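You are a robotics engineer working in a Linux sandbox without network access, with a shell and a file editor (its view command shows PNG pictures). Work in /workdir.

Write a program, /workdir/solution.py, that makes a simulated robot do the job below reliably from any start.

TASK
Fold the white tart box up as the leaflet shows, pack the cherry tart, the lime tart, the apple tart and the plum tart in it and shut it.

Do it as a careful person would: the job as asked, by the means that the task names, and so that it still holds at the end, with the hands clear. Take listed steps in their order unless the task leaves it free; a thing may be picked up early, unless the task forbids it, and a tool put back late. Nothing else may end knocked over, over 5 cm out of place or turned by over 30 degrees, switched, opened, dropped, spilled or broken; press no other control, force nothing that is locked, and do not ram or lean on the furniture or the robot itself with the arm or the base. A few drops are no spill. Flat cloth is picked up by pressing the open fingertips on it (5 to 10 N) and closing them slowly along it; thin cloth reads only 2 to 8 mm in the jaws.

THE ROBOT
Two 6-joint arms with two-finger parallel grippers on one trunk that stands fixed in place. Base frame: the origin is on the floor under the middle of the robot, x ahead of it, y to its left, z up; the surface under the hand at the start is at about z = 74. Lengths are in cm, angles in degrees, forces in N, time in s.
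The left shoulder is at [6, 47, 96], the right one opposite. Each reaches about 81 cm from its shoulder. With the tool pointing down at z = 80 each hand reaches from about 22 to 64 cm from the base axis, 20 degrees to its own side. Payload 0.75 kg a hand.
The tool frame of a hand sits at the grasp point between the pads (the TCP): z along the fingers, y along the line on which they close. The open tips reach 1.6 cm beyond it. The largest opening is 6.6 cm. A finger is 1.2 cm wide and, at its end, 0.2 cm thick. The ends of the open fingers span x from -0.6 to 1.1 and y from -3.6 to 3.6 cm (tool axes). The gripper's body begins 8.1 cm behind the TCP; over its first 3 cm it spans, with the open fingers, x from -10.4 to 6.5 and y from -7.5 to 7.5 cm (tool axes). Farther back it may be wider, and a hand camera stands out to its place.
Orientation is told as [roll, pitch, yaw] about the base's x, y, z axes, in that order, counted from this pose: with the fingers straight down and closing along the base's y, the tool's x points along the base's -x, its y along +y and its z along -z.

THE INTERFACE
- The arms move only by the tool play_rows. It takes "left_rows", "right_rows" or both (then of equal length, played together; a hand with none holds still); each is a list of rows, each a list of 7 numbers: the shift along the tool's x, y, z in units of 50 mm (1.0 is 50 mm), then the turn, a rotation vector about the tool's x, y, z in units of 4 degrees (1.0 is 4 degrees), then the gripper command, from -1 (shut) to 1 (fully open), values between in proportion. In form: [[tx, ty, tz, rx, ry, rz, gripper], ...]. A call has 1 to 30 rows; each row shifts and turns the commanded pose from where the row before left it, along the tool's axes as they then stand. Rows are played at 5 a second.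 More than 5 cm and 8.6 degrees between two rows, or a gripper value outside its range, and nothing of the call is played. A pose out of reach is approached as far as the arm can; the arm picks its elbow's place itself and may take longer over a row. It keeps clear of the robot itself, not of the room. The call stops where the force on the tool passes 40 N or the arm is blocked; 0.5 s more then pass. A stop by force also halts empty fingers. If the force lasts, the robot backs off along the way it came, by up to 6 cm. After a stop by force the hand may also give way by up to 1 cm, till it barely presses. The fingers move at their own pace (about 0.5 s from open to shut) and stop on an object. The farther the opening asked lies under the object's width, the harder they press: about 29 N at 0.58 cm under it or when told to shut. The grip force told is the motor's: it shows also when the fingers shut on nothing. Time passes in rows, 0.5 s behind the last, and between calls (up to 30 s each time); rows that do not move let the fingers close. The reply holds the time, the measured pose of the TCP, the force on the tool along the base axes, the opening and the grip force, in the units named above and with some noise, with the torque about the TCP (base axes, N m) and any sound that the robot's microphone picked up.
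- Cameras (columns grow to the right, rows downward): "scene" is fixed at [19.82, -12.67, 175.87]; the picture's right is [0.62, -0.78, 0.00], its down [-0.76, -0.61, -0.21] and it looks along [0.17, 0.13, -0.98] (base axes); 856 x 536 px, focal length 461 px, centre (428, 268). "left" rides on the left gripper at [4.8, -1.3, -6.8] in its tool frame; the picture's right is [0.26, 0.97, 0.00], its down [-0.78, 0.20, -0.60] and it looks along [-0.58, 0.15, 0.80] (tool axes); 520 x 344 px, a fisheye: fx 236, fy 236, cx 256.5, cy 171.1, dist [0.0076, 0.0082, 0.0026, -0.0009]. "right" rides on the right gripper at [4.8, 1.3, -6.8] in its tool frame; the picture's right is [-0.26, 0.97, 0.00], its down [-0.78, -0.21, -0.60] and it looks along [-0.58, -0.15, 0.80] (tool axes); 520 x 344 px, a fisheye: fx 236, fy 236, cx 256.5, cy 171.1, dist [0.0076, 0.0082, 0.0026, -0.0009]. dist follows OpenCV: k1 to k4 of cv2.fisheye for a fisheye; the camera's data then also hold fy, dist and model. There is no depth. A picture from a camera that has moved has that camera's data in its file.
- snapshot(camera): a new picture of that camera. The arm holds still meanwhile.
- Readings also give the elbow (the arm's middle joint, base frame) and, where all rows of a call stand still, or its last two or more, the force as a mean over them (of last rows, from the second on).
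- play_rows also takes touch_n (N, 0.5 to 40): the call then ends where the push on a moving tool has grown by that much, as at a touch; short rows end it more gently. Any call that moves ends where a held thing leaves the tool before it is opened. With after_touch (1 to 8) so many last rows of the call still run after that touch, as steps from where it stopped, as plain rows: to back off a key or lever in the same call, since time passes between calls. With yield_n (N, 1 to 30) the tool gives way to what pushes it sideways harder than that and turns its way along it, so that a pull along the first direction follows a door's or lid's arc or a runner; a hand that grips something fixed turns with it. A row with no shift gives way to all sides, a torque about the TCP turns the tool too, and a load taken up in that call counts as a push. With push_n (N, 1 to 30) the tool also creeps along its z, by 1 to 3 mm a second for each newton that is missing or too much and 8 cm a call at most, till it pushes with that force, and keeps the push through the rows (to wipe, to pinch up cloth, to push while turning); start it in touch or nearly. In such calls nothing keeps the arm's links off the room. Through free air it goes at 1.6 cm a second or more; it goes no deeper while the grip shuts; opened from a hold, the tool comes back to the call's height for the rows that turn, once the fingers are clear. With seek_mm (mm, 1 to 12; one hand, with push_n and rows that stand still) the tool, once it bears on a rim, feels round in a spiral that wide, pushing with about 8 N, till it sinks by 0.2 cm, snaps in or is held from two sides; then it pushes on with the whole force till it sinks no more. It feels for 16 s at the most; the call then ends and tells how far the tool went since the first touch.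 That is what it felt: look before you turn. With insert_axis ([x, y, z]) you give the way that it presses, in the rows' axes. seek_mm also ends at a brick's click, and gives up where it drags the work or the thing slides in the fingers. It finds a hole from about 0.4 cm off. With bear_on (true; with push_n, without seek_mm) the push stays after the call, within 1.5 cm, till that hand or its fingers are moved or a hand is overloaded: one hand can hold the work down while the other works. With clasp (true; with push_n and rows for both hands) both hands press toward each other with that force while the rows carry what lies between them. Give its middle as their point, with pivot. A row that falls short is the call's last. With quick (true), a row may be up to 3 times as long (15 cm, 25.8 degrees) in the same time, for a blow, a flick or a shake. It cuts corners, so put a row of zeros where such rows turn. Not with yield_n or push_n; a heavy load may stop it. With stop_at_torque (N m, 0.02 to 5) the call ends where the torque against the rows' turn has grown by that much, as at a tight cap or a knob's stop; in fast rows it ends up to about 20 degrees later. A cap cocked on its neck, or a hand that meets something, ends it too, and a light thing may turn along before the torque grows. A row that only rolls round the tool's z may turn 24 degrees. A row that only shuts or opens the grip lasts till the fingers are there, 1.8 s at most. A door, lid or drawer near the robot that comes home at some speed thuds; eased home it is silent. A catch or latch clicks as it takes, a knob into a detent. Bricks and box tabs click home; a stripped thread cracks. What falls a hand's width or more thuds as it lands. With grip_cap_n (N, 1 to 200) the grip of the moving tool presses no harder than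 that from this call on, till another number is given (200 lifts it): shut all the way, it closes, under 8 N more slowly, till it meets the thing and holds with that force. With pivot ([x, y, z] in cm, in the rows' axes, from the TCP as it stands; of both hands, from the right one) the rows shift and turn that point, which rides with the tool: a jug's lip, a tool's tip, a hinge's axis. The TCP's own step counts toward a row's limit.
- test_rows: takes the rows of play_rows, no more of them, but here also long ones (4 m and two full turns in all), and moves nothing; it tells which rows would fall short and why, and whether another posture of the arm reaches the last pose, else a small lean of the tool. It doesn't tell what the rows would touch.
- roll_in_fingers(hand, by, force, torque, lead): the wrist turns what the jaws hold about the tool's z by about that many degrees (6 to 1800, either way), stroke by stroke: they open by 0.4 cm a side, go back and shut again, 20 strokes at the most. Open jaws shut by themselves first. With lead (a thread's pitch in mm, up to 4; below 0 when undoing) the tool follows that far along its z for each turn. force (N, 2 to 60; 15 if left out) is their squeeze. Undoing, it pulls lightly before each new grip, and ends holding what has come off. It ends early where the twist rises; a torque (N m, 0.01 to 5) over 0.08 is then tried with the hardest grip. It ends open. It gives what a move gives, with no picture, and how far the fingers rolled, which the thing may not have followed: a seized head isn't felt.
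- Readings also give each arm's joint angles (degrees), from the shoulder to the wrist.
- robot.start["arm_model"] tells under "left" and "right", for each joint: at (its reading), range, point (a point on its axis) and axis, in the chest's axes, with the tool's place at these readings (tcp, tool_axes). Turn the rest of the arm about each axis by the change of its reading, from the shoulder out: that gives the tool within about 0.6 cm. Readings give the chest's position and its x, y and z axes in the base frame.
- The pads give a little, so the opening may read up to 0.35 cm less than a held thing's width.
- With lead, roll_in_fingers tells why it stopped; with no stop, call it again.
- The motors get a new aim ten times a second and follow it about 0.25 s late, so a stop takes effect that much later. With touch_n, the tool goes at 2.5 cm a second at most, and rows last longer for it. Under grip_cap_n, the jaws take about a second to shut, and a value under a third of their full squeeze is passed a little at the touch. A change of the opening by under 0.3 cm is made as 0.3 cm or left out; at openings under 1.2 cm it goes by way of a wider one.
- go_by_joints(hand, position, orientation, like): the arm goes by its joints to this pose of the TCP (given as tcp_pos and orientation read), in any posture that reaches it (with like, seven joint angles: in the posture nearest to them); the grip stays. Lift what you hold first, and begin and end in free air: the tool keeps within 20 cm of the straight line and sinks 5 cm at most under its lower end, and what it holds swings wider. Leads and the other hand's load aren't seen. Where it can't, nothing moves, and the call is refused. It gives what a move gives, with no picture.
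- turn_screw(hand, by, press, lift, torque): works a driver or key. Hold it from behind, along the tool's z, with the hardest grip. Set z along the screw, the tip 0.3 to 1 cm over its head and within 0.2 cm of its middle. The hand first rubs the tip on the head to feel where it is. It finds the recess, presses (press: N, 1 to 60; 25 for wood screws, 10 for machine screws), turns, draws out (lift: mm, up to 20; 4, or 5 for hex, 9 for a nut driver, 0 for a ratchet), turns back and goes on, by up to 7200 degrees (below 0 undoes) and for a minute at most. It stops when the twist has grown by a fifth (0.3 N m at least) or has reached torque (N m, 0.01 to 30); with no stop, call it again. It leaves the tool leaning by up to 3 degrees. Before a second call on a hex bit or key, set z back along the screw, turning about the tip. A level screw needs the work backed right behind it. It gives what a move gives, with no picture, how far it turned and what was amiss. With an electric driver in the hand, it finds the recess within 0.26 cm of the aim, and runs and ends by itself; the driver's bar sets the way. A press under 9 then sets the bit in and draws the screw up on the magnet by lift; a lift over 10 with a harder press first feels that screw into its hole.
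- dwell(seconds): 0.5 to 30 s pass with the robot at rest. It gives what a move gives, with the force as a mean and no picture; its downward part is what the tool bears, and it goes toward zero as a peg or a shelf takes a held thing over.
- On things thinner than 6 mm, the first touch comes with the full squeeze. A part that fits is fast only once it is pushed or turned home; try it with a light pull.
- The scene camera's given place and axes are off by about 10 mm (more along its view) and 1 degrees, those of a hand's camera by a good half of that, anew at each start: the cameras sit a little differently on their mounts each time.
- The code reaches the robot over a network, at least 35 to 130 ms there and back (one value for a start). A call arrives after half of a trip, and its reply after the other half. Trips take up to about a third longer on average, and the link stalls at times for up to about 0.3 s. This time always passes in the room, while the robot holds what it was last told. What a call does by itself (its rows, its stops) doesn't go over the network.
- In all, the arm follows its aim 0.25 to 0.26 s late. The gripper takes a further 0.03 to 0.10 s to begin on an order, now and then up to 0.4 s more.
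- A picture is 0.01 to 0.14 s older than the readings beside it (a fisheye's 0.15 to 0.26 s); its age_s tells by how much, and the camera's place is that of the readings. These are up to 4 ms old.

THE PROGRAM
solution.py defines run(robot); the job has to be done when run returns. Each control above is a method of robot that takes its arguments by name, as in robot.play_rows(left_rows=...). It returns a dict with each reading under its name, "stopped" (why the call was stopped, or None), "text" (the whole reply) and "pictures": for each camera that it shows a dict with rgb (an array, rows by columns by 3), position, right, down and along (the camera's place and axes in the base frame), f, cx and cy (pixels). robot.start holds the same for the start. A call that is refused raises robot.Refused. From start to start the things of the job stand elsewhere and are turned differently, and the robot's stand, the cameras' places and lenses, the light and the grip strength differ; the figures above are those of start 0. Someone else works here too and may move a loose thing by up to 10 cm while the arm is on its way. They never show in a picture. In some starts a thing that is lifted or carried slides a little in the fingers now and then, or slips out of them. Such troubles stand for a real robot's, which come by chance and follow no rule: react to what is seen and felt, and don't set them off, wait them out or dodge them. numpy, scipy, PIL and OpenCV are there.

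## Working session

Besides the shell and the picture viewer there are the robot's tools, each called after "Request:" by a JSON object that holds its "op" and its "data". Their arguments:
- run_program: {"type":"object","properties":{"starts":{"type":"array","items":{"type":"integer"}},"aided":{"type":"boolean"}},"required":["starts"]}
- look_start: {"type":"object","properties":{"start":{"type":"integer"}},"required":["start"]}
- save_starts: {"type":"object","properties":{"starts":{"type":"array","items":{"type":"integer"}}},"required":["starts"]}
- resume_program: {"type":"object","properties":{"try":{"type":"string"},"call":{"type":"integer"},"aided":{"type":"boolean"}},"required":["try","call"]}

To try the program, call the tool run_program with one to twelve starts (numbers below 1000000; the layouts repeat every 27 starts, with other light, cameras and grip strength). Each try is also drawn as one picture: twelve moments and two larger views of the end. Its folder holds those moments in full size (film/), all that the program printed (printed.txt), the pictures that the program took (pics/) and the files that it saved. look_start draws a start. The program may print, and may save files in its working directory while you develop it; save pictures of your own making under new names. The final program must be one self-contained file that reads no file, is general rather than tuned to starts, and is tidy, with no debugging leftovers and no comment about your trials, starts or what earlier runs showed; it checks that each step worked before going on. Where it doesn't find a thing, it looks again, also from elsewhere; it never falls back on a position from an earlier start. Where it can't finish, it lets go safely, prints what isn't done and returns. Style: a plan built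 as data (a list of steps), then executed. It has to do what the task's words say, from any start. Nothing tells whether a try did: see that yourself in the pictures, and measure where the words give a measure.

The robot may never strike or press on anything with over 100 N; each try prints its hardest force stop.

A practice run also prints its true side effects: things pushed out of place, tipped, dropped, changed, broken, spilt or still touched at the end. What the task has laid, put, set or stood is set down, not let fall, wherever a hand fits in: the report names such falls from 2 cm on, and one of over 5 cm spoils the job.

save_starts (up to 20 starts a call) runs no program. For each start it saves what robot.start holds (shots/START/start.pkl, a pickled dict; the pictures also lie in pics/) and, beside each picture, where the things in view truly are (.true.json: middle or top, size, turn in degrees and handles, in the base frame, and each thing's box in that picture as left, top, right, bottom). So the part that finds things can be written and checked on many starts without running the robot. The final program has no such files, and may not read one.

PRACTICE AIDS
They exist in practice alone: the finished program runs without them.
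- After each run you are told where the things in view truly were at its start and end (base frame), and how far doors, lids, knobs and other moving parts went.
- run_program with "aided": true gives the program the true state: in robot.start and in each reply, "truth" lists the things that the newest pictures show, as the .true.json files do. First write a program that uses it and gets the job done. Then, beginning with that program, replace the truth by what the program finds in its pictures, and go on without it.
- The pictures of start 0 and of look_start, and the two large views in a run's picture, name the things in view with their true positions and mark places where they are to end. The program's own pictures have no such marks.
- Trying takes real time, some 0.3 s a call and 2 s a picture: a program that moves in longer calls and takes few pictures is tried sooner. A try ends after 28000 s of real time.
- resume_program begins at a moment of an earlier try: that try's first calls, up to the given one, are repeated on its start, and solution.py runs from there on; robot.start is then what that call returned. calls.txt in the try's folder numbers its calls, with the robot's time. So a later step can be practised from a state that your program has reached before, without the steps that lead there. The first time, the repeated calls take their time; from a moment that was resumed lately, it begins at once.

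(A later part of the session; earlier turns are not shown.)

```bash
cd /workdir/src && cat c_see.py c_tart.py d_job.py
```

```text
from b_arm import *  # dev


# ---------------------------------------------------------------- seeing the box

CUT_WORTH = 25    # so many pixels of white are worth one pixel's length of a cut edge
SHOW = 0  # dev


class Stand:
    """The stand of the scene camera, which sits a little off its given place."""

    def __init__(self):
        self.errors = np.zeros(6)
        self.spread = np.diag(np.r_[[1.3] * 3, [1.2] * 3] ** 2)

    @staticmethod
    def camera_pose(camera, p, R, errors):
        return camera[0] + errors[:3], expm(np.radians(errors[3:])) @ camera[1]


class View(Camera):
    """A picture sorted into white card and brown wood, seen from where its carrier really holds the camera.

    `own` is what is left for this picture alone: a shift, a turn and the pixels by which white spills over.
    """

    OWN_DOUBT = np.r_[[0.06] * 3, [0.002] * 3, 0.5]

    def __init__(self, picture, carrier):
        super().__init__(picture)
        self.smooth = rgb = cv2.GaussianBlur(self.rgb.astype(np.float32), (0, 0), 0.7)
        red, self.blue = rgb[..., 0], np.ascontiguousarray(rgb[..., 2])
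        ratio = (self.blue + 2) / (red + 2)
        plain = np.abs(rgb[..., 1] - (red + self.blue) / 2) < 0.12 * red + 6
        self.card = np.clip((ratio - 0.55) / 0.15, 0, 1) * np.clip((self.blue - 45) / 25, 0, 1) * plain
        self.wood = np.clip((0.6 - ratio) / 0.12, 0, 1) * np.clip((red - 35) / 25, 0, 1)
        filled = cv2.morphologyEx(self.blue, cv2.MORPH_CLOSE, np.ones((9, 9)))
        on_card = cv2.morphologyEx(self.card, cv2.MORPH_CLOSE, np.ones((9, 9)))
        self.cut = cv2.GaussianBlur(np.clip(((filled - self.blue) / (filled + 10) - 0.1) / 0.3, 0, 1) * on_card, (0, 0), 1.5)
        self.carrier = carrier
        self.read = (self.at, self.R), getattr(carrier, 'p', None), getattr(carrier, 'R', None)
        self.place(carrier.errors, np.zeros(7))
        nudged = [carrier.camera_pose(*self.read, carrier.errors + 0.01 * e) for e in np.eye(len(carrier.errors))]
        self.by_errors = np.array([np.r_[at - self.at, logm(R @ self.R.T)] for at, R in nudged]).T / 0.01

    def place(self, errors, own):
        at, R = self.carrier.camera_pose(*self.read, errors)
        self.own, self.at, self.R = own, at + own[:3], expm(own[3:6]) @ R

    def outline(self, box):
        """Points of the box at which white should end in this picture, their pixels, normals and panels."""
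        frames = box.frames
        points, outward, owner = [], [], []
        for index, (name, slab) in enumerate(SLABS.items()):
            R, t = frames[name]
            face = CARD if (self.at - t) @ R[:, 2] > CARD / 2 else 0.0
            points.append((slab.points + face * Z) @ R.T + t)
            outward.append(np.c_[slab.outward @ R.T, np.cross(slab.outward, Z) @ R.T])
            owner += [index] * len(slab.points)
        points, outward, owner = np.vstack(points), np.vstack(outward), np.array(owner)
        pixels = self.project(points)
        tangent = self.project(points + 0.05 * outward[:, 3:]) - pixels
        normals = tangent[:, ::-1] * [1, -1] / (np.linalg.norm(tangent, axis=1, keepdims=True) + 1e-9)
        away = self.project(points + 0.05 * outward[:, :3]) - pixels
        normals *= np.sign((normals * away).sum(axis=1, keepdims=True))
        keep = ((pixels > 4) & (pixels < np.array(self.blue.shape[::-1]) - 5)).all(axis=1)
        points, pixels, normals, owner = points[keep], pixels[keep], normals[keep], owner[keep]
        probes = self.rays(np.vstack([pixels + k * normals for k in (-0.05, -2, 0.5, 2)]))
        depth, white = (a.reshape(4, -1) for a in box.trace(self.at, probes))
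        seen = np.abs(depth[0] - np.linalg.norm(points - self.at, axis=1)) < 0.5
        keep = seen & white[1] & ~white[2] & ~white[3]
        return points[keep], pixels[keep], normals[keep], owner[keep]

    def along_cuts(self, box, names):
        """The length, in pixels, over which dark lines on white lie where these panels show their cut edges."""
        points, along = [], []
        for name in names:
            (R, t), slab = box.frames[name], SLABS[name]
            places = (slab.points[slab.cut] + CARD / 2 * Z) @ R.T + t
            outward = slab.outward[slab.cut] @ R.T
            shown = ((self.at - places) * outward).sum(axis=1) > 0
            points.append(places[shown])
            along.append(np.cross(outward[shown], R[:, 2]))
        points, along = np.vstack(points), np.vstack(along)
        if not len(points):
            return 0.0
        pixels, reach = self.project(points), np.linalg.norm(points - self.at, axis=1)
        seen = box.trace(self.at, (points - self.at) / reach[:, None])[0] > reach - 0.3
        return (sample(self.cut, [pixels])[0] * seen) @ np.linalg.norm(self.project(points + 0.5 * along) - pixels, axis=1)

    def find_edges(self, pixels, normals, reach):
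        """How many pixels out along each normal white gives way to brown, and how clearly."""
        steps = np.arange(-reach - 3, reach + 8)
        lines = pixels[:, None] + steps[:, None] * normals[:, None]
        blue, card, wood = (sample(image, lines) for image in (self.blue, self.card, self.wood))
        n = 2 * reach + 1
        drop = blue[:, :-2] - blue[:, 2:]
        brown = np.max([wood[:, k:k + n] for k in range(4, 10)], axis=0)
        clear = np.clip(drop[:, 2:2 + n] / (blue[:, 1:1 + n] + 20), 0, 1) * card[:, 1:1 + n] * brown
        peak = (drop[:, 2:2 + n] >= drop[:, 1:1 + n]) & (drop[:, 2:2 + n] >= drop[:, 3:3 + n])
        best = (clear * peak * np.exp(-(steps[3:3 + n] / reach) ** 2)).argmax(axis=1)
        rows = np.arange(len(best))
        a, b, c = (drop[rows, best + k] for k in (1, 2, 3))
        offset = best - reach + np.clip((a - c) / (2 * (a - 2 * b + c) - 1e-6), -0.5, 0.5)
        return offset, (clear * peak)[rows, best] > 0.15


def fit(box, views, doubt, reaches=(30, 20, 14, 9, 6, 4, 3, 3), learn=False):
    """The box that lays its outline best on the pictures, and the share of that outline that was found.

    doubt: how far 'place' (cm), 'yaw' and each named crease (degrees) may be from what `box` says.
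    With learn, a good fit also teaches the arms and the stand their errors.
    """
    names = [name for name in CREASES if doubt.get(name)]
    moved = np.array([[name in carried_by(panel) for name in names] for panel in PANELS], float)
    carriers = list(dict.fromkeys(view.carrier for view in views))
    means = ([np.r_[box.x, box.y, box.yaw, [box.fold[name] for name in names]]]
             + [carrier.errors for carrier in carriers] + [np.zeros(7) for _ in views])
    spreads = ([np.diag(np.r_[doubt['place'], doubt['place'], doubt['yaw'], [doubt[name] for name in names]] ** 2.0)]
               + [carrier.spread for carrier in carriers] + [np.diag(View.OWN_DOUBT ** 2) for _ in views])
    ends = np.cumsum([len(mean) for mean in means])
    part = {key: slice(end - len(mean), end) for key, mean, end in zip(['box'] + carriers + views, means, ends)}
    start, firmness = np.concatenate(means), np.linalg.inv(block_diag(*spreads))
    state = start
    for reach in reaches:
        H, g = firmness.copy(), firmness @ (start - state)
        frames, found, expected = box.frames, 0, 0
        for view in views:
            view.place(state[part[view.carrier]], state[part[view]])
            points, pixels, normals, owner = view.outline(box)
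            if len(points) < 5:
                continue
            offset, clear = view.find_edges(pixels, normals, reach if view.fisheye else max(reach // 2, 3))
            offset -= view.own[6]
            slope = np.stack([((view.project(points + 0.01 * e) - pixels) * normals).sum(axis=1) / 0.01
                              for e in (X, Y, Z)], axis=1)
            J = np.zeros((len(points), len(state)))
            J[:, :2] = slope[:, :2]
            J[:, 2] = np.radians(np.cross(points - box.point(0, 0), slope)[:, 2])
            for j, name in enumerate(names):
                (R, t), (_, crease, way, _) = frames[name], PANELS[name]
                lever = points - (R @ [*crease, CARD / 2] + t)
                J[:, 3 + j] = np.radians(np.cross(lever @ R, slope @ R) @ np.cross([*way, 0], Z)) * moved[owner, j]
            by_camera = np.c_[-slope, -np.cross(points - view.at, slope)]
            J[:, part[view]] = np.c_[by_camera, np.ones(len(points))]
            J[:, part[view.carrier]] = by_camera @ view.by_errors
            scale = reach / 4 if view.fisheye else max(reach / 8, 0.6)
            weight = clear / (1 + (offset / scale) ** 2) / (2 * scale) ** 2
            H += J.T @ (J * weight[:, None])
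            g += J.T @ (offset * weight)
            bare = (sample(view.card + view.wood, [pixels - 3 * normals, pixels + 3 * normals]) > 0.5).all(axis=0)
            found += (bare & clear & (np.abs(offset) < 2)).sum()
            expected += bare.sum()
        state = state + np.linalg.solve(H, g)
        box = Box(*state[:3], box.fold | dict(zip(names, state[3:])))
    share, spread = found / max(expected, 40), np.linalg.inv(H)
    for view in views:
        view.place(state[part[view.carrier]], state[part[view]])
    if learn and share > 0.6:
        for carrier in carriers:
            carrier.errors, carrier.spread = state[part[carrier]], spread[part[carrier], part[carrier]]
    return box, share


def search(box, views, turns, within):
    """The place on the table, and the one of these yaws, at which the box's shape matches the pictures best."""
    cell, half = 0.5, 36
    ticks = np.arange(-half, half + cell, cell)
    wide = np.arange(-half - within, half + within + cell, cell)

    def ground(steps):
        x, y = np.meshgrid(box.x + steps, box.y + steps, indexing='ij')
        return np.stack([x, y, np.full_like(x, TABLE)], axis=-1)

    seen = {view: sample(view.card - view.wood, view.project(ground(wide))) for view in views}
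    best = (-np.inf, box)
    for yaw in turns:
        turned, score = Box(box.x, box.y, yaw, box.fold), 0
        for view in views:
            white = turned.trace(view.at, (ground(ticks) - view.at).reshape(-1, 3))[1]
            shape = white.reshape(len(ticks), -1).astype(np.float32)
            ring = cv2.dilate(shape, np.ones((9, 9))) - shape
            score += cv2.matchTemplate(seen[view], shape - ring, cv2.TM_CCORR)
        i, j = np.unravel_index(score.argmax(), score.shape)
        if score[i, j] > best[0]:
            best = score[i, j], Box(box.x - within + i * cell, box.y - within + j * cell, yaw, box.fold)
    return best[1]


def sweep(name, *span):
    """Folds of one crease to try."""
    return [{name: angle} for angle in range(*span)]


def scan(box, views, folds, edge):
    """The box with the one of these folds that matches the pictures best. edge: where the table begins."""
    moving = [panel for panel in PANELS if set(folds[0]) & set(carried_by(panel))]
    trials = [box.but(fold) for fold in folds]
    scores = np.zeros(len(trials))
    corners = np.vstack([SLABS[panel].points[::4] @ R.T + t for trial in trials[::3] + trials[-1:]
                         for panel, (R, t) in trial.frames.items() if panel in moving])
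    for view in views:
        pixels = view.project(corners)
        low = np.maximum(pixels.min(axis=0) - 6, 0)
        high = np.minimum(pixels.max(axis=0) + 6, np.array(view.blue.shape[::-1]) - 1)
        if (high - low).min() < 4:
            continue
        pitch = max(np.sqrt(np.prod(high - low) / 5000), 1)
        pixels = np.stack(np.meshgrid(*(np.arange(a, b, pitch) for a, b in zip(low, high))), axis=-1)
        ahead = view.on_level(pixels, TABLE)[..., 0]
        evidence = (sample(view.card, pixels) * ((ahead > edge + 1) & (ahead < 62)) - sample(view.wood, pixels)).ravel()
        rays = view.rays(pixels).reshape(-1, 3)
        rest_depth, rest_white = box.trace(view.at, rays, [panel for panel in PANELS if panel not in moving])
        for k, trial in enumerate(trials):
            depth, white = trial.trace(view.at, rays, moving)
            scores[k] += evidence[np.where(depth < rest_depth, white, rest_white)].sum() * pitch ** 2
            scores[k] += CUT_WORTH * view.along_cuts(trial, moving)
    if SHOW: print(np.round(scores - scores.min()).astype(int))  # dev
    return trials[scores.argmax()]
from c_see import *  # dev


# ---------------------------------------------------------------- seeing the tarts

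TARTS = ('cherry', 'lime', 'apple', 'plum')
TART_RADIUS, TART_HEIGHT, FILLING = 2.65, 1.8, 1.6


def ramp(value, low, high):
    return np.clip((value - low) / (high - low), 0, 1)


class Ground:
    """A grid of places on the table, and maps over it."""

    def __init__(self, low, high, cell):
        self.low, self.cell = np.array(low), cell
        self.places = np.stack(np.meshgrid(*(np.arange(a, b, cell) for a, b in zip(low, high)), indexing='ij'), axis=-1)

    def at(self, image, points):
        """A map's values at these points."""
        return sample(image, ((np.atleast_2d(points)[None, :, :2] - self.low) / self.cell)[..., ::-1])[0]

    def best(self, image):
        return self.places.reshape(-1, 2)[image.argmax()]

    def distance_to(self, mask):
        return self.cell * cv2.distanceTransform(np.uint8(~mask), cv2.DIST_L2, cv2.DIST_MASK_PRECISE)

    def off(self, point):
        return np.linalg.norm(self.places - point[:2], axis=-1)

    def under(self, boxes):
        """The places that any of these boxes covers."""
        mask = np.zeros(self.places.shape[:2], np.uint8)
        for box in boxes:
            for name, (R, t) in box.frames.items():
                corners = np.array(PANELS[name][3]) @ R[:2, :2].T + t[:2]
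                cv2.fillConvexPoly(mask, np.int32(np.round((corners - self.low) / self.cell))[:, ::-1].copy(), 1)
        return mask > 0

    def mean(self, image, inner, outer):
        """The mean of a map over a ring about each place."""
        steps = np.arange(-int(outer / self.cell) - 1, int(outer / self.cell) + 2) * self.cell
        radius = np.hypot(*np.meshgrid(steps, steps))
        ring = ((radius >= inner) & (radius <= outer)).astype(np.float32)
        return cv2.filter2D(image.astype(np.float32), -1, ring / ring.sum(), borderType=cv2.BORDER_CONSTANT)

    def looks(self, view, z):
        """How much each place at height z looks like each tart's filling, like bare 'table' or 'card', or has 'colour'."""
        pixels = view.project(np.dstack([self.places, np.full(self.places.shape[:2], TABLE + z)]))
        logs = sample(np.log(view.smooth + 12), pixels)
        usual = np.median(np.log(view.smooth[view.wood >= min(view.wood.max(), 0.9)] + 12), axis=0)
        wood = sample(view.wood, pixels) * ramp(np.abs((logs - usual) @ np.float32([-1, 1, 0])), 0.2, 0.1)
        around = cv2.GaussianBlur(np.dstack([logs * wood[..., None], wood]), (0, 0), 4 / self.cell)
        light, green, blue = (logs - (around[..., :3] + 0.03 * usual) / (around[..., 3:] + 0.03)).transpose(2, 0, 1)
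        green, blue = green - light, blue - light
        looks = {'cherry': (ramp(-green, 0.05, 0.3) * ramp(blue + green / 2 - light / 3, 0.55, 0.35)
                            * ramp(light - green / 6, 0.3, 0.15)),
                 'plum': ramp(0.3 * blue - green, 0.2, 0.5) * ramp(blue + green / 2, 0.1, 0.3),
                 'lime': ramp(green - blue / 3, 0.12, 0.28) * ramp(light, -0.7, -0.5),
                 'apple': (ramp(light + green, 0.1, 0.26) * ramp(blue, 0.85, 0.65) * ramp(green, 0.33, 0.26)
                           * ramp(green - blue / 5, -0.01, 0.04)),
                 'table': ramp(np.abs(green), 0.16, 0.08) * ramp(np.abs(blue), 0.35, 0.2) * ramp(np.abs(light), 0.5, 0.3),
                 'card': sample(view.card, pixels),
                 'colour': ramp(np.ptp(logs, axis=-1), 0.35, 0.6)}
        return {name: look * (logs.min(axis=-1) > 2) for name, look in looks.items()}

    def likeness(self, looks, name):
        """How well this tart would explain the picture at each place: 1 at best."""
        alone = ramp(self.mean(looks['table'] + looks['card'], 3.2, 4.4), 0.1, 0.5)
        return (self.mean(looks[name], 0, 2.0) - 2 * self.mean(looks[name], 3.2, 4.4)) * alone


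TABLETOP = Ground((18, -52), (84, 52), 0.25)


def locate_tart(view, name, near):
    """The middle of a tart that a picture shows whole, not far from this place; None if it shows none."""
    ground = Ground(near[:2] - 16, near[:2] + 16, 0.125)
    looks = ground.looks(view, FILLING)
    likeness = ground.likeness(looks, name)
    if likeness.max() < 0.7:
        return None
    middle = ground.best(likeness)
    for _ in range(4):
        weight = looks[name] * (ground.off(middle) < TART_RADIUS + 0.2)
        middle = (ground.places * weight[..., None]).sum(axis=(0, 1)) / weight.sum()
    return middle


def locate_on_card(view, near):
    """The middle of whichever tart stands on white card at about this place; None if the picture shows none."""
    ground = Ground(near - 6, near + 6, 0.125)
    colour = ground.looks(view, FILLING)['colour']
    likeness = (ground.mean(colour, 0, 2.5) - ground.mean(colour, 2.8, 3.3)) * (ground.off(near) < 2)
    if SHOW: print(likeness.max())  # dev
    return ground.best(likeness) if likeness.max() > 0.55 else None
from c_tart import *  # dev
log = print  # dev


# ---------------------------------------------------------------- looking and getting about

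TIP_X, TIP_HALF, TIP_Z = 0.45, 0.5, 1.6
SIGN = {'left': 1, 'right': -1}
APART = 2.5    # the least gap between the hands
TRUST = 0.45    # the least share of the box's outline that has to be found in the pictures


def facing(camera_heading, lean_heading=0.0, lean=0.0):
    """Tool axes with the hand's camera tipped toward one heading and the fingers leaning toward another."""
    return rot(heading(lean_heading - 90), lean) @ rot(Z, camera_heading) @ TOOL_DOWN


def fingertip(R, finger=0, width=0.0):
    """The lowest place of a finger's end (finger: +1 or -1 along the tool's y, 0 for between them)."""
    return np.array([TIP_X - TIP_HALF * np.clip(R[2, 0] / 0.05, -1, 1), finger * width / 2, TIP_Z])


def raised(pose, z):
    """The same pose with the TCP no lower than z."""
    return Pose(np.r_[pose.p[:2], max(pose.p[2], z)], pose.R, (0, 0, 0), pose.width)


class Stance:
    """A way to hold the hand, in the box's axes: where its camera looks, and where and how far its fingers lean."""

    def __init__(self, box, look, toward=0.0, lean=0.0):
        self.box, self.R = box, facing(box.bearing(look), box.bearing(toward), lean)

    def at(self, u, v, z, width, finger=(0, 0, 0), push=(0, 0, 0), command=None, rows=1):
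        """The end of the finger on the side `finger` (or the place between the two) is at (u, v, z)."""
        which = np.sign(np.round(self.R[:, 1] @ self.box.R @ finger, 3))
        return Pose(self.box.point(u, v, z), self.R, fingertip(self.R, which, width),
                    width if command is None else command, self.box.R @ push, rows)


class Job:
    """The robot, and what it knows of the box."""

    def __init__(self, robot):
        self.robot = robot
        self.arms = Arms(robot)
        self.stand = Stand()
        self.box = None
        self.edge = None
        self.tarts, self.packed, self.elbow_room = {}, [], None

    def hand(self, end):
        """The hand that is nearer to the box's front (end = 1) or to its lid (end = -1)."""
        return 'left' if end == self.box.flip else 'right'

    def bench(self, toward_front=2.0, whole=False):
        """A place for the box where the hands reach it. whole: with its near panels over the table as well."""
        x = max(self.edge + 14, 39.5) if whole else np.clip(self.edge + 9, 39.5, 41)
        return Box(x, toward_front * self.box.flip, 180 * round(self.box.yaw / 180))

    def tip(self, side):
        """(u, v, z) of the place between a hand's fingertips."""
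        p, R = self.arms[side].true_pose()
        return self.box.local(p + R @ fingertip(R))

    def view(self, camera):
        picture = self.robot.snapshot(camera=camera)['pictures'][camera]
        return View(picture, self.stand if camera == 'scene' else self.arms[camera])

    def match(self, box, views, scans):
        """The box near this one that fits the pictures best, and the share of its outline that was found."""
        doubt = {name: 1.5 for name, angle in box.fold.items() if abs(angle) > 2} | {'place': 1.5, 'yaw': 3}
        doubt |= {name: 6 for folds in scans for name in folds[0]}
        for reaches in ((24, 16, 10, 6), (10, 6, 4, 3, 3)):
            for folds in scans:
                box = scan(box, views, folds, self.edge)
            box, share = fit(box, views, doubt, reaches)
        log('   SEE', np.array([box.x, box.y, box.yaw]), {k: round(float(v), 1) for k, v in box.fold.items() if abs(v) > .9}, round(share, 2))  # log
        return box, share

    def look(self, views, scans=()):
        """Bring the box up to date from new pictures. scans: lists of folds to try, for what may have moved far."""
        box, share = self.match(self.box, views, scans)
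        if share < TRUST + 0.1:
            views = views + [self.view('scene')]
            found = search(self.box, views, self.box.yaw + np.arange(-32, 33, 4), 13)
            box, share = max((box, share), self.match(found, views, scans), key=lambda result: result[1])
        if share < TRUST:
            raise Stopped('the box is not to be seen as it should be')
        self.box = box

    def room(self, side, way):
        """The least room that a hand has on its way, from the box and from the other hand."""
        other = self.arms[OTHER[side]]
        least = np.inf
        for p, R, width, *_ in way:
            middles, radii = hand_spheres(p, R, width)
            least = min(least, (self.box.distance(middles) - radii).min(),
                        hand_gap((p, R, width), (*other.want, other.width)) + 1 - APART, ease(side, p, R) + 2)
        return least

    def way_to(self, side, pose):
        """Poses that take a hand to `pose` over whatever is in between."""
        arm = self.arms[side]
        here = Pose(*arm.want, (0, 0, 0))
        best = (-np.inf, None)
        for z in TABLE + np.array([8, 11, 14, 18, 22, 27]):
            up, over = raised(here, z), raised(pose, z)
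            over.swing = True
            way = ([up] if here.p[2] < z - 0.5 else []) + [over]
            room = self.room(side, arm.route(way, 3, 10)[int(max(z - here.p[2], 0) / 3):])
            way += [pose] if pose.p[2] < z else []
            if room > best[0] + 0.3:
                best = room, way
            if room > 1.5:
                break
        return best[1]

    def travel(self, **poses):
        """Take hands to these poses: together, or one after the other where they would come too close."""
        pace = {'step': 4.5, 'turn': 8}
        for side in poses:
            self.arms[side].trim = np.zeros(3)
        ways = {side: self.way_to(side, pose) for side, pose in poses.items()}
        if len(ways) == 2:
            one, two = (self.arms[side].route(way, **pace) for side, way in ways.items())
            if min(hand_gap(one[min(i, len(one) - 1)][:3], two[min(i, len(two) - 1)][:3])
                   for i in range(max(len(one), len(two)))) < APART:
                for side in sorted(ways, key=lambda side: -self.room(side, self.arms[side].route(ways[side], **pace))):
                    self.travel(**{side: poses[side]})
                return
        self.arms.go(ways, rest=2, **pace)
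        for side in ways:
            if self.arms[side].adrift:
                self.arms.anchor(side)

    def let_go(self):
        """Open both hands, lift them from wherever they are, and take up their commands anew."""
        for side, arm in self.arms.arm.items():
            for _ in range(3):
                here = Pose(*arm.want, (0, 0, 0), min(arm.opening + 1.2, WIDE), rows=2)
                back = Pose(here.p, here.R, (0, 0, 4), here.width)
                try:
                    self.arms.go({side: [here, back, raised(back, TABLE + 13)]}, step=1, rest=2)
                    self.arms.anchor(side)
                    break
                except Stopped:
                    continue

    def parked(self, side):
        """Out of the other hand's way, with the box in view."""
        point = np.array([27, 31 * SIGN[side], TABLE + 20])
        toward = self.box.point(0, 0) - point
        return Pose(point, facing(np.degrees(np.arctan2(toward[1], toward[0]))), width=WIDE)

    def park(self, *sides):
        poses = {side: self.parked(side) for side in sides}
        poses = {side: pose for side, pose in poses.items() if np.linalg.norm(pose.p - self.arms[side].want[0]) > 2}
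        if poses:
            self.travel(**poses)

    def survey(self, scans=()):
        """Look at the box from above both of its ends."""
        self.travel(**{self.hand(end): Stance(self.box, -90 * end, -90 * end, 10).at(-2, 11 * end, 13, WIDE)
                       for end in (1, -1)})
        self.look([self.view(side) for side in SIGN], scans)


def attempt(job, step, *arguments):
    """Carry out a step; where it is stopped or fails, let go and take it up again from what is then seen."""
    for tries_left in (3, 2, 1, 0):
        try:
            return step(job, *arguments)
        except Failed as trouble:
            log('   RETRY', trouble)  # log
            job.let_go()
            if not tries_left or not isinstance(trouble, Stopped):
                raise


def find_box(job):
    """Find the flat blank, and learn from it where the hands and the cameras really are."""
    pictures = job.robot.start['pictures']
    views = [View(pictures['scene'], job.stand)] + [View(pictures[side], job.arms[side]) for side in SIGN]
    doubt = {'place': 3, 'yaw': 6}
    job.box, _ = fit(search(Box(45, 2, 0), views[:1], range(-90, 270, 6), 16), views[:1], doubt)
    middle = np.clip(job.box.point(0, -6)[1], -6, 6)
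    for side in SIGN:
        job.arms.anchor(side)
    for x, y, z, camera, lean_heading, lean in ((33, 15, 11, -15, 0, 0), (44, 13, 9, -80, 0, 30),
                                                (37, 14, 9, -100, 180, 25), (48, 15, 11, -165, -45, 15)):
        job.travel(**{side: Pose([x, middle + y * sign, TABLE + z], facing(camera * sign, lean_heading * sign, lean))
                      for side, sign in SIGN.items()})
        views += [job.view(side) for side in SIGN]
    job.box, share = fit(job.box, views, doubt, (40, 30, 30, 20, 20, 14, 9, 6, 4, 3, 3), learn=True)
    log('   CAL', np.array([job.box.x, job.box.y, job.box.yaw]), round(share, 2), *(job.arms[h].errors.round(1) for h in SIGN))  # log


def review(job):
    """Look at the box afresh."""
    job.survey()
```

```bash
cd /workdir/src && cat e_ops.py f_roll.py g_pack.py
```

```text
from d_job import *  # dev


# ---------------------------------------------------------------- folding a panel that lies on the table

SPRING_KEEP, SPRING_BACK = 0.565, 13.0    # a crease keeps this share of what it is folded beyond so many degrees
PINCH_FROM = 30
HARD = 20
LEVELS = (-2.3, -1.8, -2.8, -1.3, -3.3, -2.3, -3.8) * 2    # for each stroke, how the jaws start out tipped
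LENGTH = {'side': 5.15, 'wing': 4.43, 'flap': 4.2, 'inner': 5.0}


def fold_for(rest):
    """How far a crease has to be folded to come to rest at this angle."""
    return rest / SPRING_KEEP + SPRING_BACK


class Crease:
    """Poses of a hand whose jaws close across a crease, with the inner finger on the panel that stays down."""

    def __init__(self, box, name, station, finger, lean=0):
        _, at, way, _ = PANELS[name]
        self.out = box.R @ [*way, 0]
        self.axis = np.cross(self.out, Z)
        self.origin = box.point(*np.where(way, at, station))
        self.level = tool(sin(lean) * self.axis - cos(lean) * Z, -finger * self.out)
        self.finger = finger

    def pose(self, inside, z, tilt, width, press=0.0, inward=0.0, command=None, share=0.0, rows=1):
        """The inner fingertip is `inside` the crease at height z, and the outer one is raised by `tilt` degrees."""
        R = rot(self.axis, tilt) @ self.level
        tip = fingertip(self.level, self.finger, width)
        point = self.origin - inside * self.out + z * Z
        across = np.array([0, -self.finger * width * share, 0])
        return Pose(point + R @ across, R, tip + across, width if command is None else command,
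                    -press * Z - inward * self.out, rows)


def stroke_moves(crease, length, angle, wanted, tilt, level):
    """One stroke that folds a panel from where it rests toward the angle wanted: a list of (poses, options).

    The inner finger pins the box down. The outer one takes the panel's edge along as the hand tips over,
    and, once the panel stands high enough not to slip off, draws it in.
    """
    span = length * cos(angle) + CARD / 2 * sin(angle)
    inside = min(WIDE - 0.6 - span, length + 0.2)
    height = length * sin(angle)
    press, under = 14, 0.8

    def width(tilt):
        return inside * cos(tilt) + np.sqrt(max(length ** 2 - (height + inside * sin(tilt)) ** 2, 0))

    def reached(tilt):
        return 90 + tilt + np.degrees(np.arcsin(min(inside * cos(tilt) / length, 1)))

    pinch = angle > PINCH_FROM and wanted > 130
    while not pinch and tilt > 5 and tilt + np.degrees(np.arcsin(min((height + inside * sin(tilt)) / length, 1))) > wanted:
        tilt -= 1
    start = [crease.pose(inside, height + 4, level, WIDE), crease.pose(inside, CARD + 0.4, level, WIDE, rows=2),
             crease.pose(inside, CARD, level, WIDE, press, share=0.12, rows=3)]
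    turn = [crease.pose(inside, CARD, level, inside + span, press, command=inside + span - under, share=0.12, rows=5)]
    turn += [crease.pose(inside, CARD, t, width(t), press, 2, width(t) - under) for t in tilt * np.array([0.22, 0.6, 1])]
    closed, draw = width(tilt), []
    if pinch:
        folded = min(wanted, reached(tilt))
        closed = min((inside * sin(folded) + CARD) / sin(folded - tilt), closed - under)
        draw = [crease.pose(inside, CARD, tilt, w, force, 2)
                for w, force in np.linspace((width(tilt) - under, 10), (closed, max(10, HARD * (folded > 135))), 6)]
        draw += [crease.pose(inside, CARD, tilt, closed, max(10, HARD * (folded > 135)), 2, closed - 0.4, rows=10 if folded > 135 else 2)]
    back = [crease.pose(inside, CARD, tilt, w, 5) for w in np.linspace(closed, WIDE, int((WIDE - closed) / 0.6) + 3)]
    back += [crease.pose(inside, 3, tilt * 0.7, WIDE), crease.pose(inside, 8, tilt * 0.3, WIDE)]
    return [(start, {}), (turn, {'grip_cap_n': 9 if pinch else 12}), (draw, {'grip_cap_n': 30}), (back, {})]


def crease_panel(job, name, rest, peak, end, station, bench):
    """Fold a panel up from the table, stroke by stroke, until it stays at the angle `rest`."""
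    side, length, bench = job.hand(end), LENGTH[name.strip('+-')], job.bench(bench, whole=name.endswith('-'))
    walls = [other for other in standing(job.box) if name not in carried_by(other)]
    ears = [other for other in CREASES if PANELS[other][0] == name and 'ear' in other]

    def merit(finger, lean=0, tilt=40, insides=(1, 4)):
        crease = Crease(job.box, name, station, finger, lean)
        least = 1.5
        for pose in [crease.pose(insides[0], CARD, -3, WIDE), crease.pose(insides[0], CARD, tilt, 5),
                     crease.pose(insides[0], CARD, tilt, WIDE), crease.pose(insides[1], CARD, tilt, 1.5)]:
            middles, radii = hand_spheres(pose.p, pose.R, pose.width)
            room = (job.box.distance(middles, walls) - radii).min() + 0.7
            least = min(least, ease(side, pose.p, pose.R), room)
        facing_box = np.sign(crease.level[:, 0] @ (crease.origin - job.box.point(0, -5)))
        return least + min(least, 0) * 3 + 0.3 * facing_box - abs(lean) / 20 + tilt / 12

    def inspect():
        job.park(OTHER[side])
        crease, views, angle = Crease(job.box, name, station, finger), [], job.box.fold[name]
        outside, far_inside, over = (crease.pose(inside, 10.5, 0, WIDE) for inside in (-2, 15, 9))
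        for pose in (outside if ease(side, outside.p, outside.R) > 0.3 else far_inside, over):
            job.travel(**{side: pose})
            views.append(job.view(side))
        job.look(views + [job.view(OTHER[side])],
                 [sweep(name, 0, 108, 3)] + [sweep(ear, -40, 9, 8) for ear in ears if angle > PINCH_FROM])
        return job.box.fold[name]

    drag_box(job, bench)
    finger = max((1, -1), key=merit)
    angle = inspect()
    for level in LEVELS:
        if angle > rest:
            return
        if not job.box.near(bench, 2.2):
            drag_box(job, bench)
            angle = inspect()
        inside = min(WIDE - 0.6 - length * cos(angle), length)
        choices = [(lean, tilt) for lean in (-18, -9, 0, 9, 18) for tilt in (32, 36, 40, 44)]
        lean, tilt = max(choices, key=lambda choice: merit(finger, *choice, (inside, inside))
                         - abs(choice[0]) / 15 * (angle < 10))
        log('   stroke', finger, lean, tilt, level, round(merit(finger, lean, tilt, (inside, inside)) - tilt / 12, 1))  # log
        crease = Crease(job.box, name, station, finger, lean)
        for poses, options in stroke_moves(crease, length, angle, peak, tilt, level):
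            if poses:
                job.arms.go({side: poses}, **options)
            if poses and 'grip_cap_n' in options: job.view(OTHER[side])  # log
        peak += 3 * (angle > PINCH_FROM + 25)
        angle = inspect()
    if angle <= rest:
        raise Failed(f'the {name} would not fold')


# ---------------------------------------------------------------- moving and holding the box

def drag_box(job, bench):
    """Slide the box under the fingertips of both hands to this place."""
    press, friction = 8, 0.45
    spots = {1: (7.85, WALL) if job.box.fold['front'] > 80 else (11, CARD), -1: (-19, CARD)}
    for slack in (1, 1, 1.5, 2):
        box = job.box
        if box.near(bench, slack):
            return

        def pressing(end, share, above, down=0.0, along=0.0):
            u, (v, z) = np.clip(42 - box.x, -3, 0), spots[end]
            moved = box.toward(bench, 1.07 * share)
            way = moved.R.T @ unit(bench.point(u, v) - box.point(u, v))
            return Stance(moved, -90 * end).at(u, v, z + above, 3, push=along * way - down * Z, rows=2)

        job.travel(**{job.hand(end): pressing(end, 0, 2.5) for end in spots})
        job.arms.go({job.hand(end): [pressing(end, 0, 0.3), pressing(end, 0, 0, press)]
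                     + [pressing(end, share, 0, press, friction * press) for share in np.linspace(0, 1, 6)]
                     + [pressing(end, 1, 0, press, friction * press), pressing(end, 1, 0, press),
                        pressing(end, 1, 0.5), pressing(end, 1, 11 - spots[end][1])] for end in spots}, rest=2)
        job.box = box.toward(bench, 1)
        job.look([job.view(side) for side in SIGN])
    if not job.box.near(bench, 2.2):
        raise Failed('the box would not slide into reach')


def hold(job, end, v=5.0, lean=25, press=13):
    """Pin the box's floor down with the hand from that end."""
    stance, side = Stance(job.box, 0, -90 * end, lean), job.hand(end)

    def at(z, down=0.0):
        return stance.at(0, v * end, z, 1, (0, end, 0), -down * Z, rows=2)

    job.travel(**{side: at(2)})
    job.arms.go({side: [at(CARD + 0.3), at(CARD, press)]})


def fold_ear(job, end, sign):
    """Sweep an ear round with one fingertip, low down, and pinch it onto its side wall so that it stays in."""
    name = f"{'front' if end > 0 else 'back'} ear{'+' if sign > 0 else '-'}"
    side = job.hand(end)
    mirror = np.array([sign, end, 1])
    wall = 8.15 + 5 * cos(job.box.fold['side' + name[-1]])

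    def finger(u, v, z, lean, width=WIDE, push=(0, 0, 0), **more):
        stance = Stance(job.box, 90 * end, -90 * end, lean)
        return stance.at(*mirror * [u, v, z], width, (-sign, 0, 0), mirror * push, **more)

    bent = max(-job.box.fold[name], 0)
    start = wall + 2.4 + 5.9 * sin(bent), 7.8 + 4.5 * cos(bent)
    job.travel(**{side: finger(*start, 8, 40, 0.6)})
    job.arms.go({side: [finger(*start, 1.4, 40, 0.6), finger(8.2, 12.3, 1.4, 40, 1.5), finger(5.3, 11.0, 1.9, 40),
                        finger(4.2, 9.3, 2.3, 33), finger(4.0, 7.2, 2.3, 25, 6, (0, -1, 0)),
                        finger(4.6, 5.0, 2.2, 20, 5.2, (0, -1, 0))]}, step=1.5)
    job.view(job.hand(-end))  # log
    job.arms.go({side: [finger(5.5, 3.9, 2.0, 18, 4.1), finger(6.4, 3.4, 1.8, 18, 3), finger(7.2, 3.2, 1.8, 18, 2),
                        finger(7.8, 3.2, 1.8, 18, 1.2), finger(7.8, 3.2, 1.8, 18, 1.2, command=0.3, rows=3)]}, grip_cap_n=16)
    job.view(job.hand(-end))  # log
    job.arms.go({side: [finger(6.4, 3.2, 1.8, 18, 2.1, rows=2), finger(4.8, 3.6, 2.2, 18, 3.6, rows=2), finger(3.6, 5, 2.8, 18, 4.7, rows=2),
                        finger(1.8, 6, 3.3, 18, 6.4, rows=3), finger(1.8, 6, 3.3, 18, 6.4), finger(2.2, 6.5, 5, 18), finger(2.5, 7, 10, 10)]}, step=2, rest=2)


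def fold_ears(job, end):
    """Turn in both ears at one end of the box."""
    names = {sign: f"{'front' if end > 0 else 'back'} ear{'+' if sign > 0 else '-'}" for sign in (1, -1)}
    drag_box(job, job.bench())
    for _ in range(3):
        job.survey([sweep(name, -48, 116, 4) for name in names.values()])
        todo = [sign for sign, name in names.items() if job.box.fold[name] < 60]
        if not todo:
            return
        job.park(job.hand(end))
        hold(job, -end)
        for sign in todo:
            fold_ear(job, end, sign)
    raise Failed('the ears would not stay in')
from e_ops import *  # dev


# ---------------------------------------------------------------- the front wall

LATCHED = {'front': 90, 'rim': 90, 'inner': 90}
UNLATCHED = [{'front': front, 'rim': rim, 'inner': inner}
             for front in range(0, 71, 10) for rim, inner in ((0, 28), (8, 45), (20, 60), (32, 72))]
SQUARE = {'side+': 89, 'side-': 89, 'front ear+': 90, 'front ear-': 90}
RIDGE = 5.6    # the rim's height while the tabs stand on their slots


def astride(job, v, z, lean, width, push=(0, 0, 0), finger=-1, **more):
    """The front hand, closing across the front wall, with its inner (-1) or outer (1) fingertip at (v, z)."""
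    return Stance(job.box, 0, -90, lean).at(3.4, v, z, width, (0, finger, 0), push, **more)


def raise_front(job):
    """Push the front wall upright, ending with the jaws open about it and the inner wall."""
    side, fold = job.hand(1), job.box.fold

    def lifting(radius, angle, lean, width, finger):
        return astride(job, 8.15 + radius * cos(angle), 0.15 + radius * sin(angle), lean, width,
                       (0, -2.5 * sin(angle), 2.5 * cos(angle)), finger)

    if fold['front'] < 25:
        job.travel(**{side: astride(job, 22, 6, 40, 0.1)})
        way = [astride(job, v, z, 40, 0.1) for v, z in ((20.3, 2.4), (19.1, 0.9), (17.6, 0.9))]
        way += [lifting(8.7, angle, lean, width, -1) for angle, lean, width in
                ((12, 40, 0.1), (25, 42, 0.1), (40, 45, 2), (55, 45, 4), (70, 45, 5), (85, 45, 5), (100, 45, 5))]
    else:
        way = [lifting(4.2, angle, 42, WIDE, 1) for angle in np.linspace(fold['front'] - 18, 75, 5)]
        job.travel(**{side: Pose(way[0].p, way[0].R, (0, 0, 6), WIDE)})
    job.arms.go({side: way}, step=1.2, grip_cap_n=200)
    job.view(OTHER[side])  # log


def roll_over(job):
    """Turn the inner wall down over the ears, and pinch it to the front wall."""
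    side = job.hand(1)

    def rolling(v, z, lean, outside, push):
        return astride(job, v, z, lean, (outside - v) / cos(lean), push)

    way = [rolling(5.2, 8.1, 43, 9.1, (0, -2, -3))] if job.box.fold['front'] < 25 else []
    job.arms.go({side: way + [rolling(4.4, 6.8, 35, 9.0, (0, -1, -4)), rolling(4.1, 5.4, 22, 8.9, (0, 0, -4))]}, step=1)
    job.view(OTHER[side])  # log
    job.arms.go({side: [rolling(4.4, 3.6, 10, 8.75, (0, 1, -4)), rolling(5.2, 2.5, 3, 8.55, (0, 1, -5))]}, step=0.6, rest=1)
    job.view(OTHER[side])  # log
    for _ in range(6):
        z = max(job.tip(side)[2] - 2, 1.3)
        width = job.arms[side].opening
        job.arms.go({side: [astride(job, 6, z + 0.5, 0, 2.4, (0, 0, -5), command=min(width, 2.4), rows=2),
                            astride(job, 7.3, z, 0, 1.0, (0, 0, -6), command=0, rows=8)][width < 2.6:]})
        job.view(OTHER[side])  # log
        if job.arms[side].opening < 1.1:
            job.arms.go({side: [astride(job, 7.3, 1.5, 0, 1.0, (0, 0, -2), command=0.9, rows=3)]})
            return
        width = job.arms[side].opening + 0.6
        job.arms.go({side: [astride(job, 8.5 - width, max(job.tip(side)[2] - 0.8, 2), 0, width, rows=3)]}, rest=1)
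    raise Stopped('the inner wall would not go down over the ears')


def press_rim(job):
    """While the front hand pinches the wall, press on its rim with the other till both tabs have clicked."""
    side, stance, clicks = job.hand(-1), Stance(job.box, 120, 30, 35), job.arms.clicks
    job.arms.go({side: [raised(Pose(*job.arms[side].want, (0, 0, 0)), TABLE + 8), stance.at(-5, -5, 9, 0),
                        stance.at(-6.5, 3, 9, 0), stance.at(-5.3, 7.6, 7.5, 0)]}, rest=1)
    v = job.tip(OTHER[side])[1] - 0.25
    for _ in range(3):
        job.arms.settle(side, stance.at(-5.3, v, RIDGE + 1, 0), step=1)
        job.arms.go({side: [stance.at(-5.3, v, RIDGE, 0, rows=3), stance.at(-5.3, v, RIDGE, 0, push=-3 * Z, rows=2)]}, rest=1)
        for force in (10, 17, 23, 28):
            job.arms.go({side: [stance.at(-5.3, v, RIDGE, 0, push=-force * Z, rows=4)]}, rest=1)
            job.view(side)  # log
            _, reached, z = job.tip(side)
            if z < RIDGE - 0.6 or force > 20 and job.arms.clicks >= clicks + 2:
                break
        job.arms.go({side: [stance.at(-5.3, reached, z, 0, rows=3), stance.at(-5.3, reached, RIDGE + 1.5, 0)]}, step=1)
        if job.arms.clicks >= clicks + 2:
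            break
        v += 0.45 * np.sign(v - reached)
    job.arms.go({side: [stance.at(-6, 6, 9, 0), stance.at(-5, -4, 12, 0)],
                 OTHER[side]: [astride(job, 6.5, 1.8, 0, 2.7, rows=5), astride(job, 6.5, 9, 0, 2.7)]}, step=2, rest=2)


def roll_front(job):
    """Fold the front wall up and its inner wall down over the ears, until the tabs hold."""
    for _ in range(4):
        job.survey([UNLATCHED + [LATCHED]])
        if job.box.fold['rim'] > 65:
            job.box = job.box.but(LATCHED | SQUARE)
            return
        if job.box.fold['front'] < 5:
            drag_box(job, job.bench())
        job.park(job.hand(1))
        hold(job, -1, 5.5, 30)
        raise_front(job)
        roll_over(job)
        press_rim(job)
    raise Failed('the front wall would not latch')
from f_roll import *  # dev


# ---------------------------------------------------------------- the tarts

SLOTS = [(u, v) for u in (3.3, -3.3) for v in (3.0, -3.4)]
GRIP_AT = 0.6    # the fingertips' height over the table as they take a tart
GENTLE = 4.0    # N
LOOSE = 6.2    # the opening that lets a tart go
KEEP_OFF = 5.0    # from a tart's middle to the blank
LOW, HIGH = 2.4, 6.8    # how far a tart is lifted to pass over another, and over a wall


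def scout(job):
    """Look over the table for the tarts, for its near edge and for whatever else stands on it."""
    votes = {name: 0 for name in TARTS if name not in job.packed}
    free = TABLETOP.under([job.box])
    bare = np.zeros_like(free)
    for count, (x, y, camera) in enumerate(((36, 27, -20), (48, 22, 25), (33, 16, -70), (46, 30, -45), (30, 22, 40))):
        job.travel(**{side: Pose([x, y * sign, TABLE + 19], facing(camera * sign), width=WIDE)
                      for side, sign in SIGN.items()})
        for view in map(job.view, ('scene', *SIGN)):
            looks = TABLETOP.looks(view, FILLING)
            for name in votes:
                votes[name] += ramp(TABLETOP.likeness(looks, name), 0.5, 0.9)
            if view.fisheye:
                bare |= TABLETOP.mean(TABLETOP.looks(view, 0)['table'], 0, 0.8) > 0.6
        missing = [name for name in votes if votes[name].max() < 1.5]
        if count >= 2 and not missing:
            break
    else:
        raise Failed(f'the {missing[0]} tart is not to be seen')
    for name in votes:
        job.tarts[name] = TABLETOP.best(cv2.GaussianBlur(votes[name], (0, 0), 2))
        free |= TABLETOP.off(job.tarts[name]) < TART_RADIUS + 1.5
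    free = TABLETOP.mean(free | bare, 0, 1.5) > 0.5
    job.elbow_room = TABLETOP.distance_to(~free)
    if job.edge is None:
        ahead = np.abs(TABLETOP.places[0, :, 1]) < 30
        job.edge = np.percentile(TABLETOP.places[bare[:, ahead].argmax(axis=0), 0, 0], 30)
        log('   EDGE', job.edge)  # log
    log('   TARTS', job.tarts, {name: round(float(v.max()), 1) for name, v in votes.items()})  # log
    cv2.imwrite(f'room{job.robot.n}.png', np.uint8(np.clip(job.elbow_room * 30, 0, 255))[::-1, ::-1])  # log


class Grasp:
    """A hand round a tart, with its fingers leaning the way that its camera looks."""

    def __init__(self, side, look, lean):
        self.side, self.look, self.lean, self.R = side, look, lean, facing(look, look, lean)

    def at(self, place, lift=0.0, width=WIDE, back=0.0, rows=1):
        rim = TART_HEIGHT - 0.5
        tip = 0.35, 0, TIP_Z - (rim - GRIP_AT) / cos(self.lean) + TIP_HALF * sin(self.lean)
        return Pose(np.r_[place, TABLE + rim + lift] - back * self.R[:, 2], self.R, tip, width, rows=rows)

    def merit(self, job, name, place):
        """How well the hand fits round the tart at this place: below zero it does not."""
        pose = self.at(place)
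        least = min(0.9, *(ease(self.side, pose.p + lift * Z, pose.R) - 0.5 for lift in (0, HIGH)))
        if least < -1:
            return least
        middles, radii = hand_spheres(pose.p, pose.R, LOOSE)
        least = min(least, (job.box.distance(middles, standing(job.box)) - radii).min() + 0.8,
                    *((np.linalg.norm(middles[:6, :2] - job.tarts[other], axis=1) - radii[:6]).min() - TART_RADIUS
                      for other in job.tarts if other != name))
        low = ramp(middles[:, 2] - radii - TABLE, 13, 3)
        crowded = (np.maximum(radii + 1 - TABLETOP.at(job.elbow_room, middles), 0) * low).sum()
        twist = np.abs(joints_for(self.side, pose.p, pose.R)) @ [0, 0, 0, 2, 0, 1]
        return least - max(least, 0) * np.tanh(crowded / 14 + twist / 400)


class Move:
    """The best way for one hand to take a tart and to set it down at one of that hand's goals."""

    def __init__(self, job, name, goals):
        def best(side, lean, place):
            toward = place - SHOULDER[side][:2]
            ahead = job.box.yaw + 15 * round((np.degrees(np.arctan2(toward[1], toward[0])) - job.box.yaw) / 15)
            grasps = [Grasp(side, ahead + turn, lean) for turn in range(-90, 91, 15)]
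            return max(((grasp.merit(job, name, place), grasp) for grasp in grasps), key=lambda option: option[0])

        self.name, self.start, highest = name, job.tarts[name], -np.inf
        for side in SIGN:
            for lean in range(0, 41, 5):
                taking, grasp = best(side, lean, self.start)
                for goal in goals[side] if taking > highest else ():
                    setting, ending = best(side, lean, goal)
                    rank = (min(taking, setting) + (taking + setting) / 4 - lean / 80
                            - np.linalg.norm(goal - SHOULDER[side][:2]) / 25 + 2)
                    if rank > highest:
                        highest, self.merit = rank, min(taking, setting)
                        self.grasp, self.ending, self.goal = grasp, ending, goal


def approach(job, name, choose):
    """Bring a hand over a tart, and see that it is still there. choose: gives the move from what is known."""
    for _ in range(6):
        move = choose(job, name)
        side = move.grasp.side
        job.park(OTHER[side])
        job.travel(**{side: move.grasp.at(move.start, back=7)})
        seen = locate_tart(job.view(side), name, move.start)
        log('   TART', name, side, 'lean', move.grasp.lean, 'looks', round(move.grasp.look), round(move.ending.look), 'merit', round(move.merit, 2), move.start, seen, '->', move.goal)  # log
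        if seen is None:
            scout(job)
            continue
        job.tarts[name] = seen
        if np.linalg.norm(seen - move.start) < 1.2:
            move.start = seen
            return move
    raise Failed(f'the {name} tart is not where it was seen')


def carry(job, move):
    """Take a tart with a light grip, carry it low, set it down, and see that it is there."""
    name, grasp, start, ending, goal = move.name, move.grasp, move.start, move.ending, move.goal
    side, arm = grasp.side, job.arms[grasp.side]
    floors = [CARD * (job.box.distance(np.r_[place, TABLE][None])[0] < 0.5) for place in (start, goal)]
    job.arms.settle(side, grasp.at(start, back=2.2), step=2)
    job.view(side)  # log
    job.arms.go({side: [grasp.at(start)]}, step=0.8, rest=1)
    job.arms.go({side: [grasp.at(start, width=0, rows=8)]}, grip_cap_n=GENTLE)
    if not 3.8 < arm.opening < 5.8:
        raise Stopped(f'the {name} tart is not in the jaws')
    line = np.linspace(start, goal, 25)
    walled = job.box.distance(np.c_[line, np.full(25, TABLE + 3)], standing(job.box)) < 7
    rise = line[max(walled.argmax() - 1, 0)] if walled.any() else goal
    top = HIGH if walled.any() else LOW
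    rise, turned = (start, grasp) if floors[0] and walled[0] else (rise, ending)
    try:
        job.arms.go({side: [grasp.at(start, LOW, 0, rows=3), turned.at(rise, LOW, 0), turned.at(rise, top, 0),
                            ending.at(goal, top, 0)]}, step=2, turn=6, folding=False)
        job.arms.settle(side, ending.at(goal, LOW, 0), step=1.2, folding=False)
        job.arms.go({side: [ending.at(goal, floors[1] - floors[0] - 0.1, 0)]}, step=0.6, rest=1, folding=False)
    finally:
        p, R = arm.true_pose()
        job.tarts[name] = (p + R @ ending.at(goal).tip)[:2]
    job.arms.go({side: [ending.at(goal, floors[1] - floors[0], LOOSE, rows=4)]})
    job.arms.go({side: [ending.at(goal, 0, LOOSE, 2.2), ending.at(goal, 3, LOOSE, 4), ending.at(goal, 3, WIDE, 6)]}, step=1.5, rest=2, grip_cap_n=200)
    seen = locate_on_card(job.view(side), goal) if floors[1] else locate_tart(job.view(side), name, goal)
    log('   SET', name, goal, seen)  # log
    if seen is None or np.linalg.norm(seen - goal) > 1.2:
        raise Stopped(f'the {name} tart is not where it was set down')
    job.tarts[name] = seen


def lane(job):
    """How far each place on the table is from the box, on its way from bench to bench."""
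    stops = [job.box] if standing(job.box) else [job.box, job.bench(3.5, whole=True), job.bench(3.5)]
    stops = [start.toward(end, share) for start, end in zip(stops, stops[1:] + [job.bench()])
             for share in np.linspace(0, 1.07, 9)]
    return TABLETOP.distance_to(TABLETOP.under(stops))


def aside(job, name):
    """The move of a tart to a free place out of the box's way and in easy reach."""
    reach = TABLETOP.off(SHOULDER['left' if job.tarts[name][1] > 0 else 'right'])
    room = np.min([job.elbow_room - 4, lane(job) - KEEP_OFF, (61 - reach) / 2, (reach - 30) / 2,
                   41 - np.abs(TABLETOP.places[..., 1])]
                  + [TABLETOP.off(place) - 8 for other, place in job.tarts.items() if other != name], axis=0)
    goal = TABLETOP.best(np.minimum(room, 1.2) - TABLETOP.off(job.tarts[name]) / 40)
    log('   ASIDE', name, goal, round(float(TABLETOP.at(room.astype(np.float32), goal)[0]), 1))  # log
    return Move(job, name, dict.fromkeys(SIGN, [goal]))


def into_box(job, name):
    """The move of a tart to a free corner of the box; for one that is too far off for that, to a nearer place."""
    free = {slot: job.box.point(*slot)[:2] for slot in SLOTS}
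    free = {slot: goal for slot, goal in free.items()
            if all(np.linalg.norm(goal - job.tarts[other]) > 3 for other in job.packed)}
    move = Move(job, name, {job.hand(end): [goal for (_, v), goal in free.items() if v * end > 0] or list(free.values())
                            for end in (1, -1)})
    return move if move.merit > 0.1 else aside(job, name)


def make_room(job):
    """Set aside the tarts that the blank or the fingers round it would meet."""
    for name in TARTS:
        if TABLETOP.at(lane(job), job.tarts[name])[0] < KEEP_OFF - 0.3:
            carry(job, approach(job, name, aside))


def pack(job, name):
    """Put a tart in the box."""
    for _ in range(3):
        carry(job, approach(job, name, into_box))
        if np.linalg.norm(job.tarts[name] - job.box.point(0, 0)[:2]) < 7:
            job.packed.append(name)
            return
    raise Failed(f'no way was found to set the {name} tart in the box')
```

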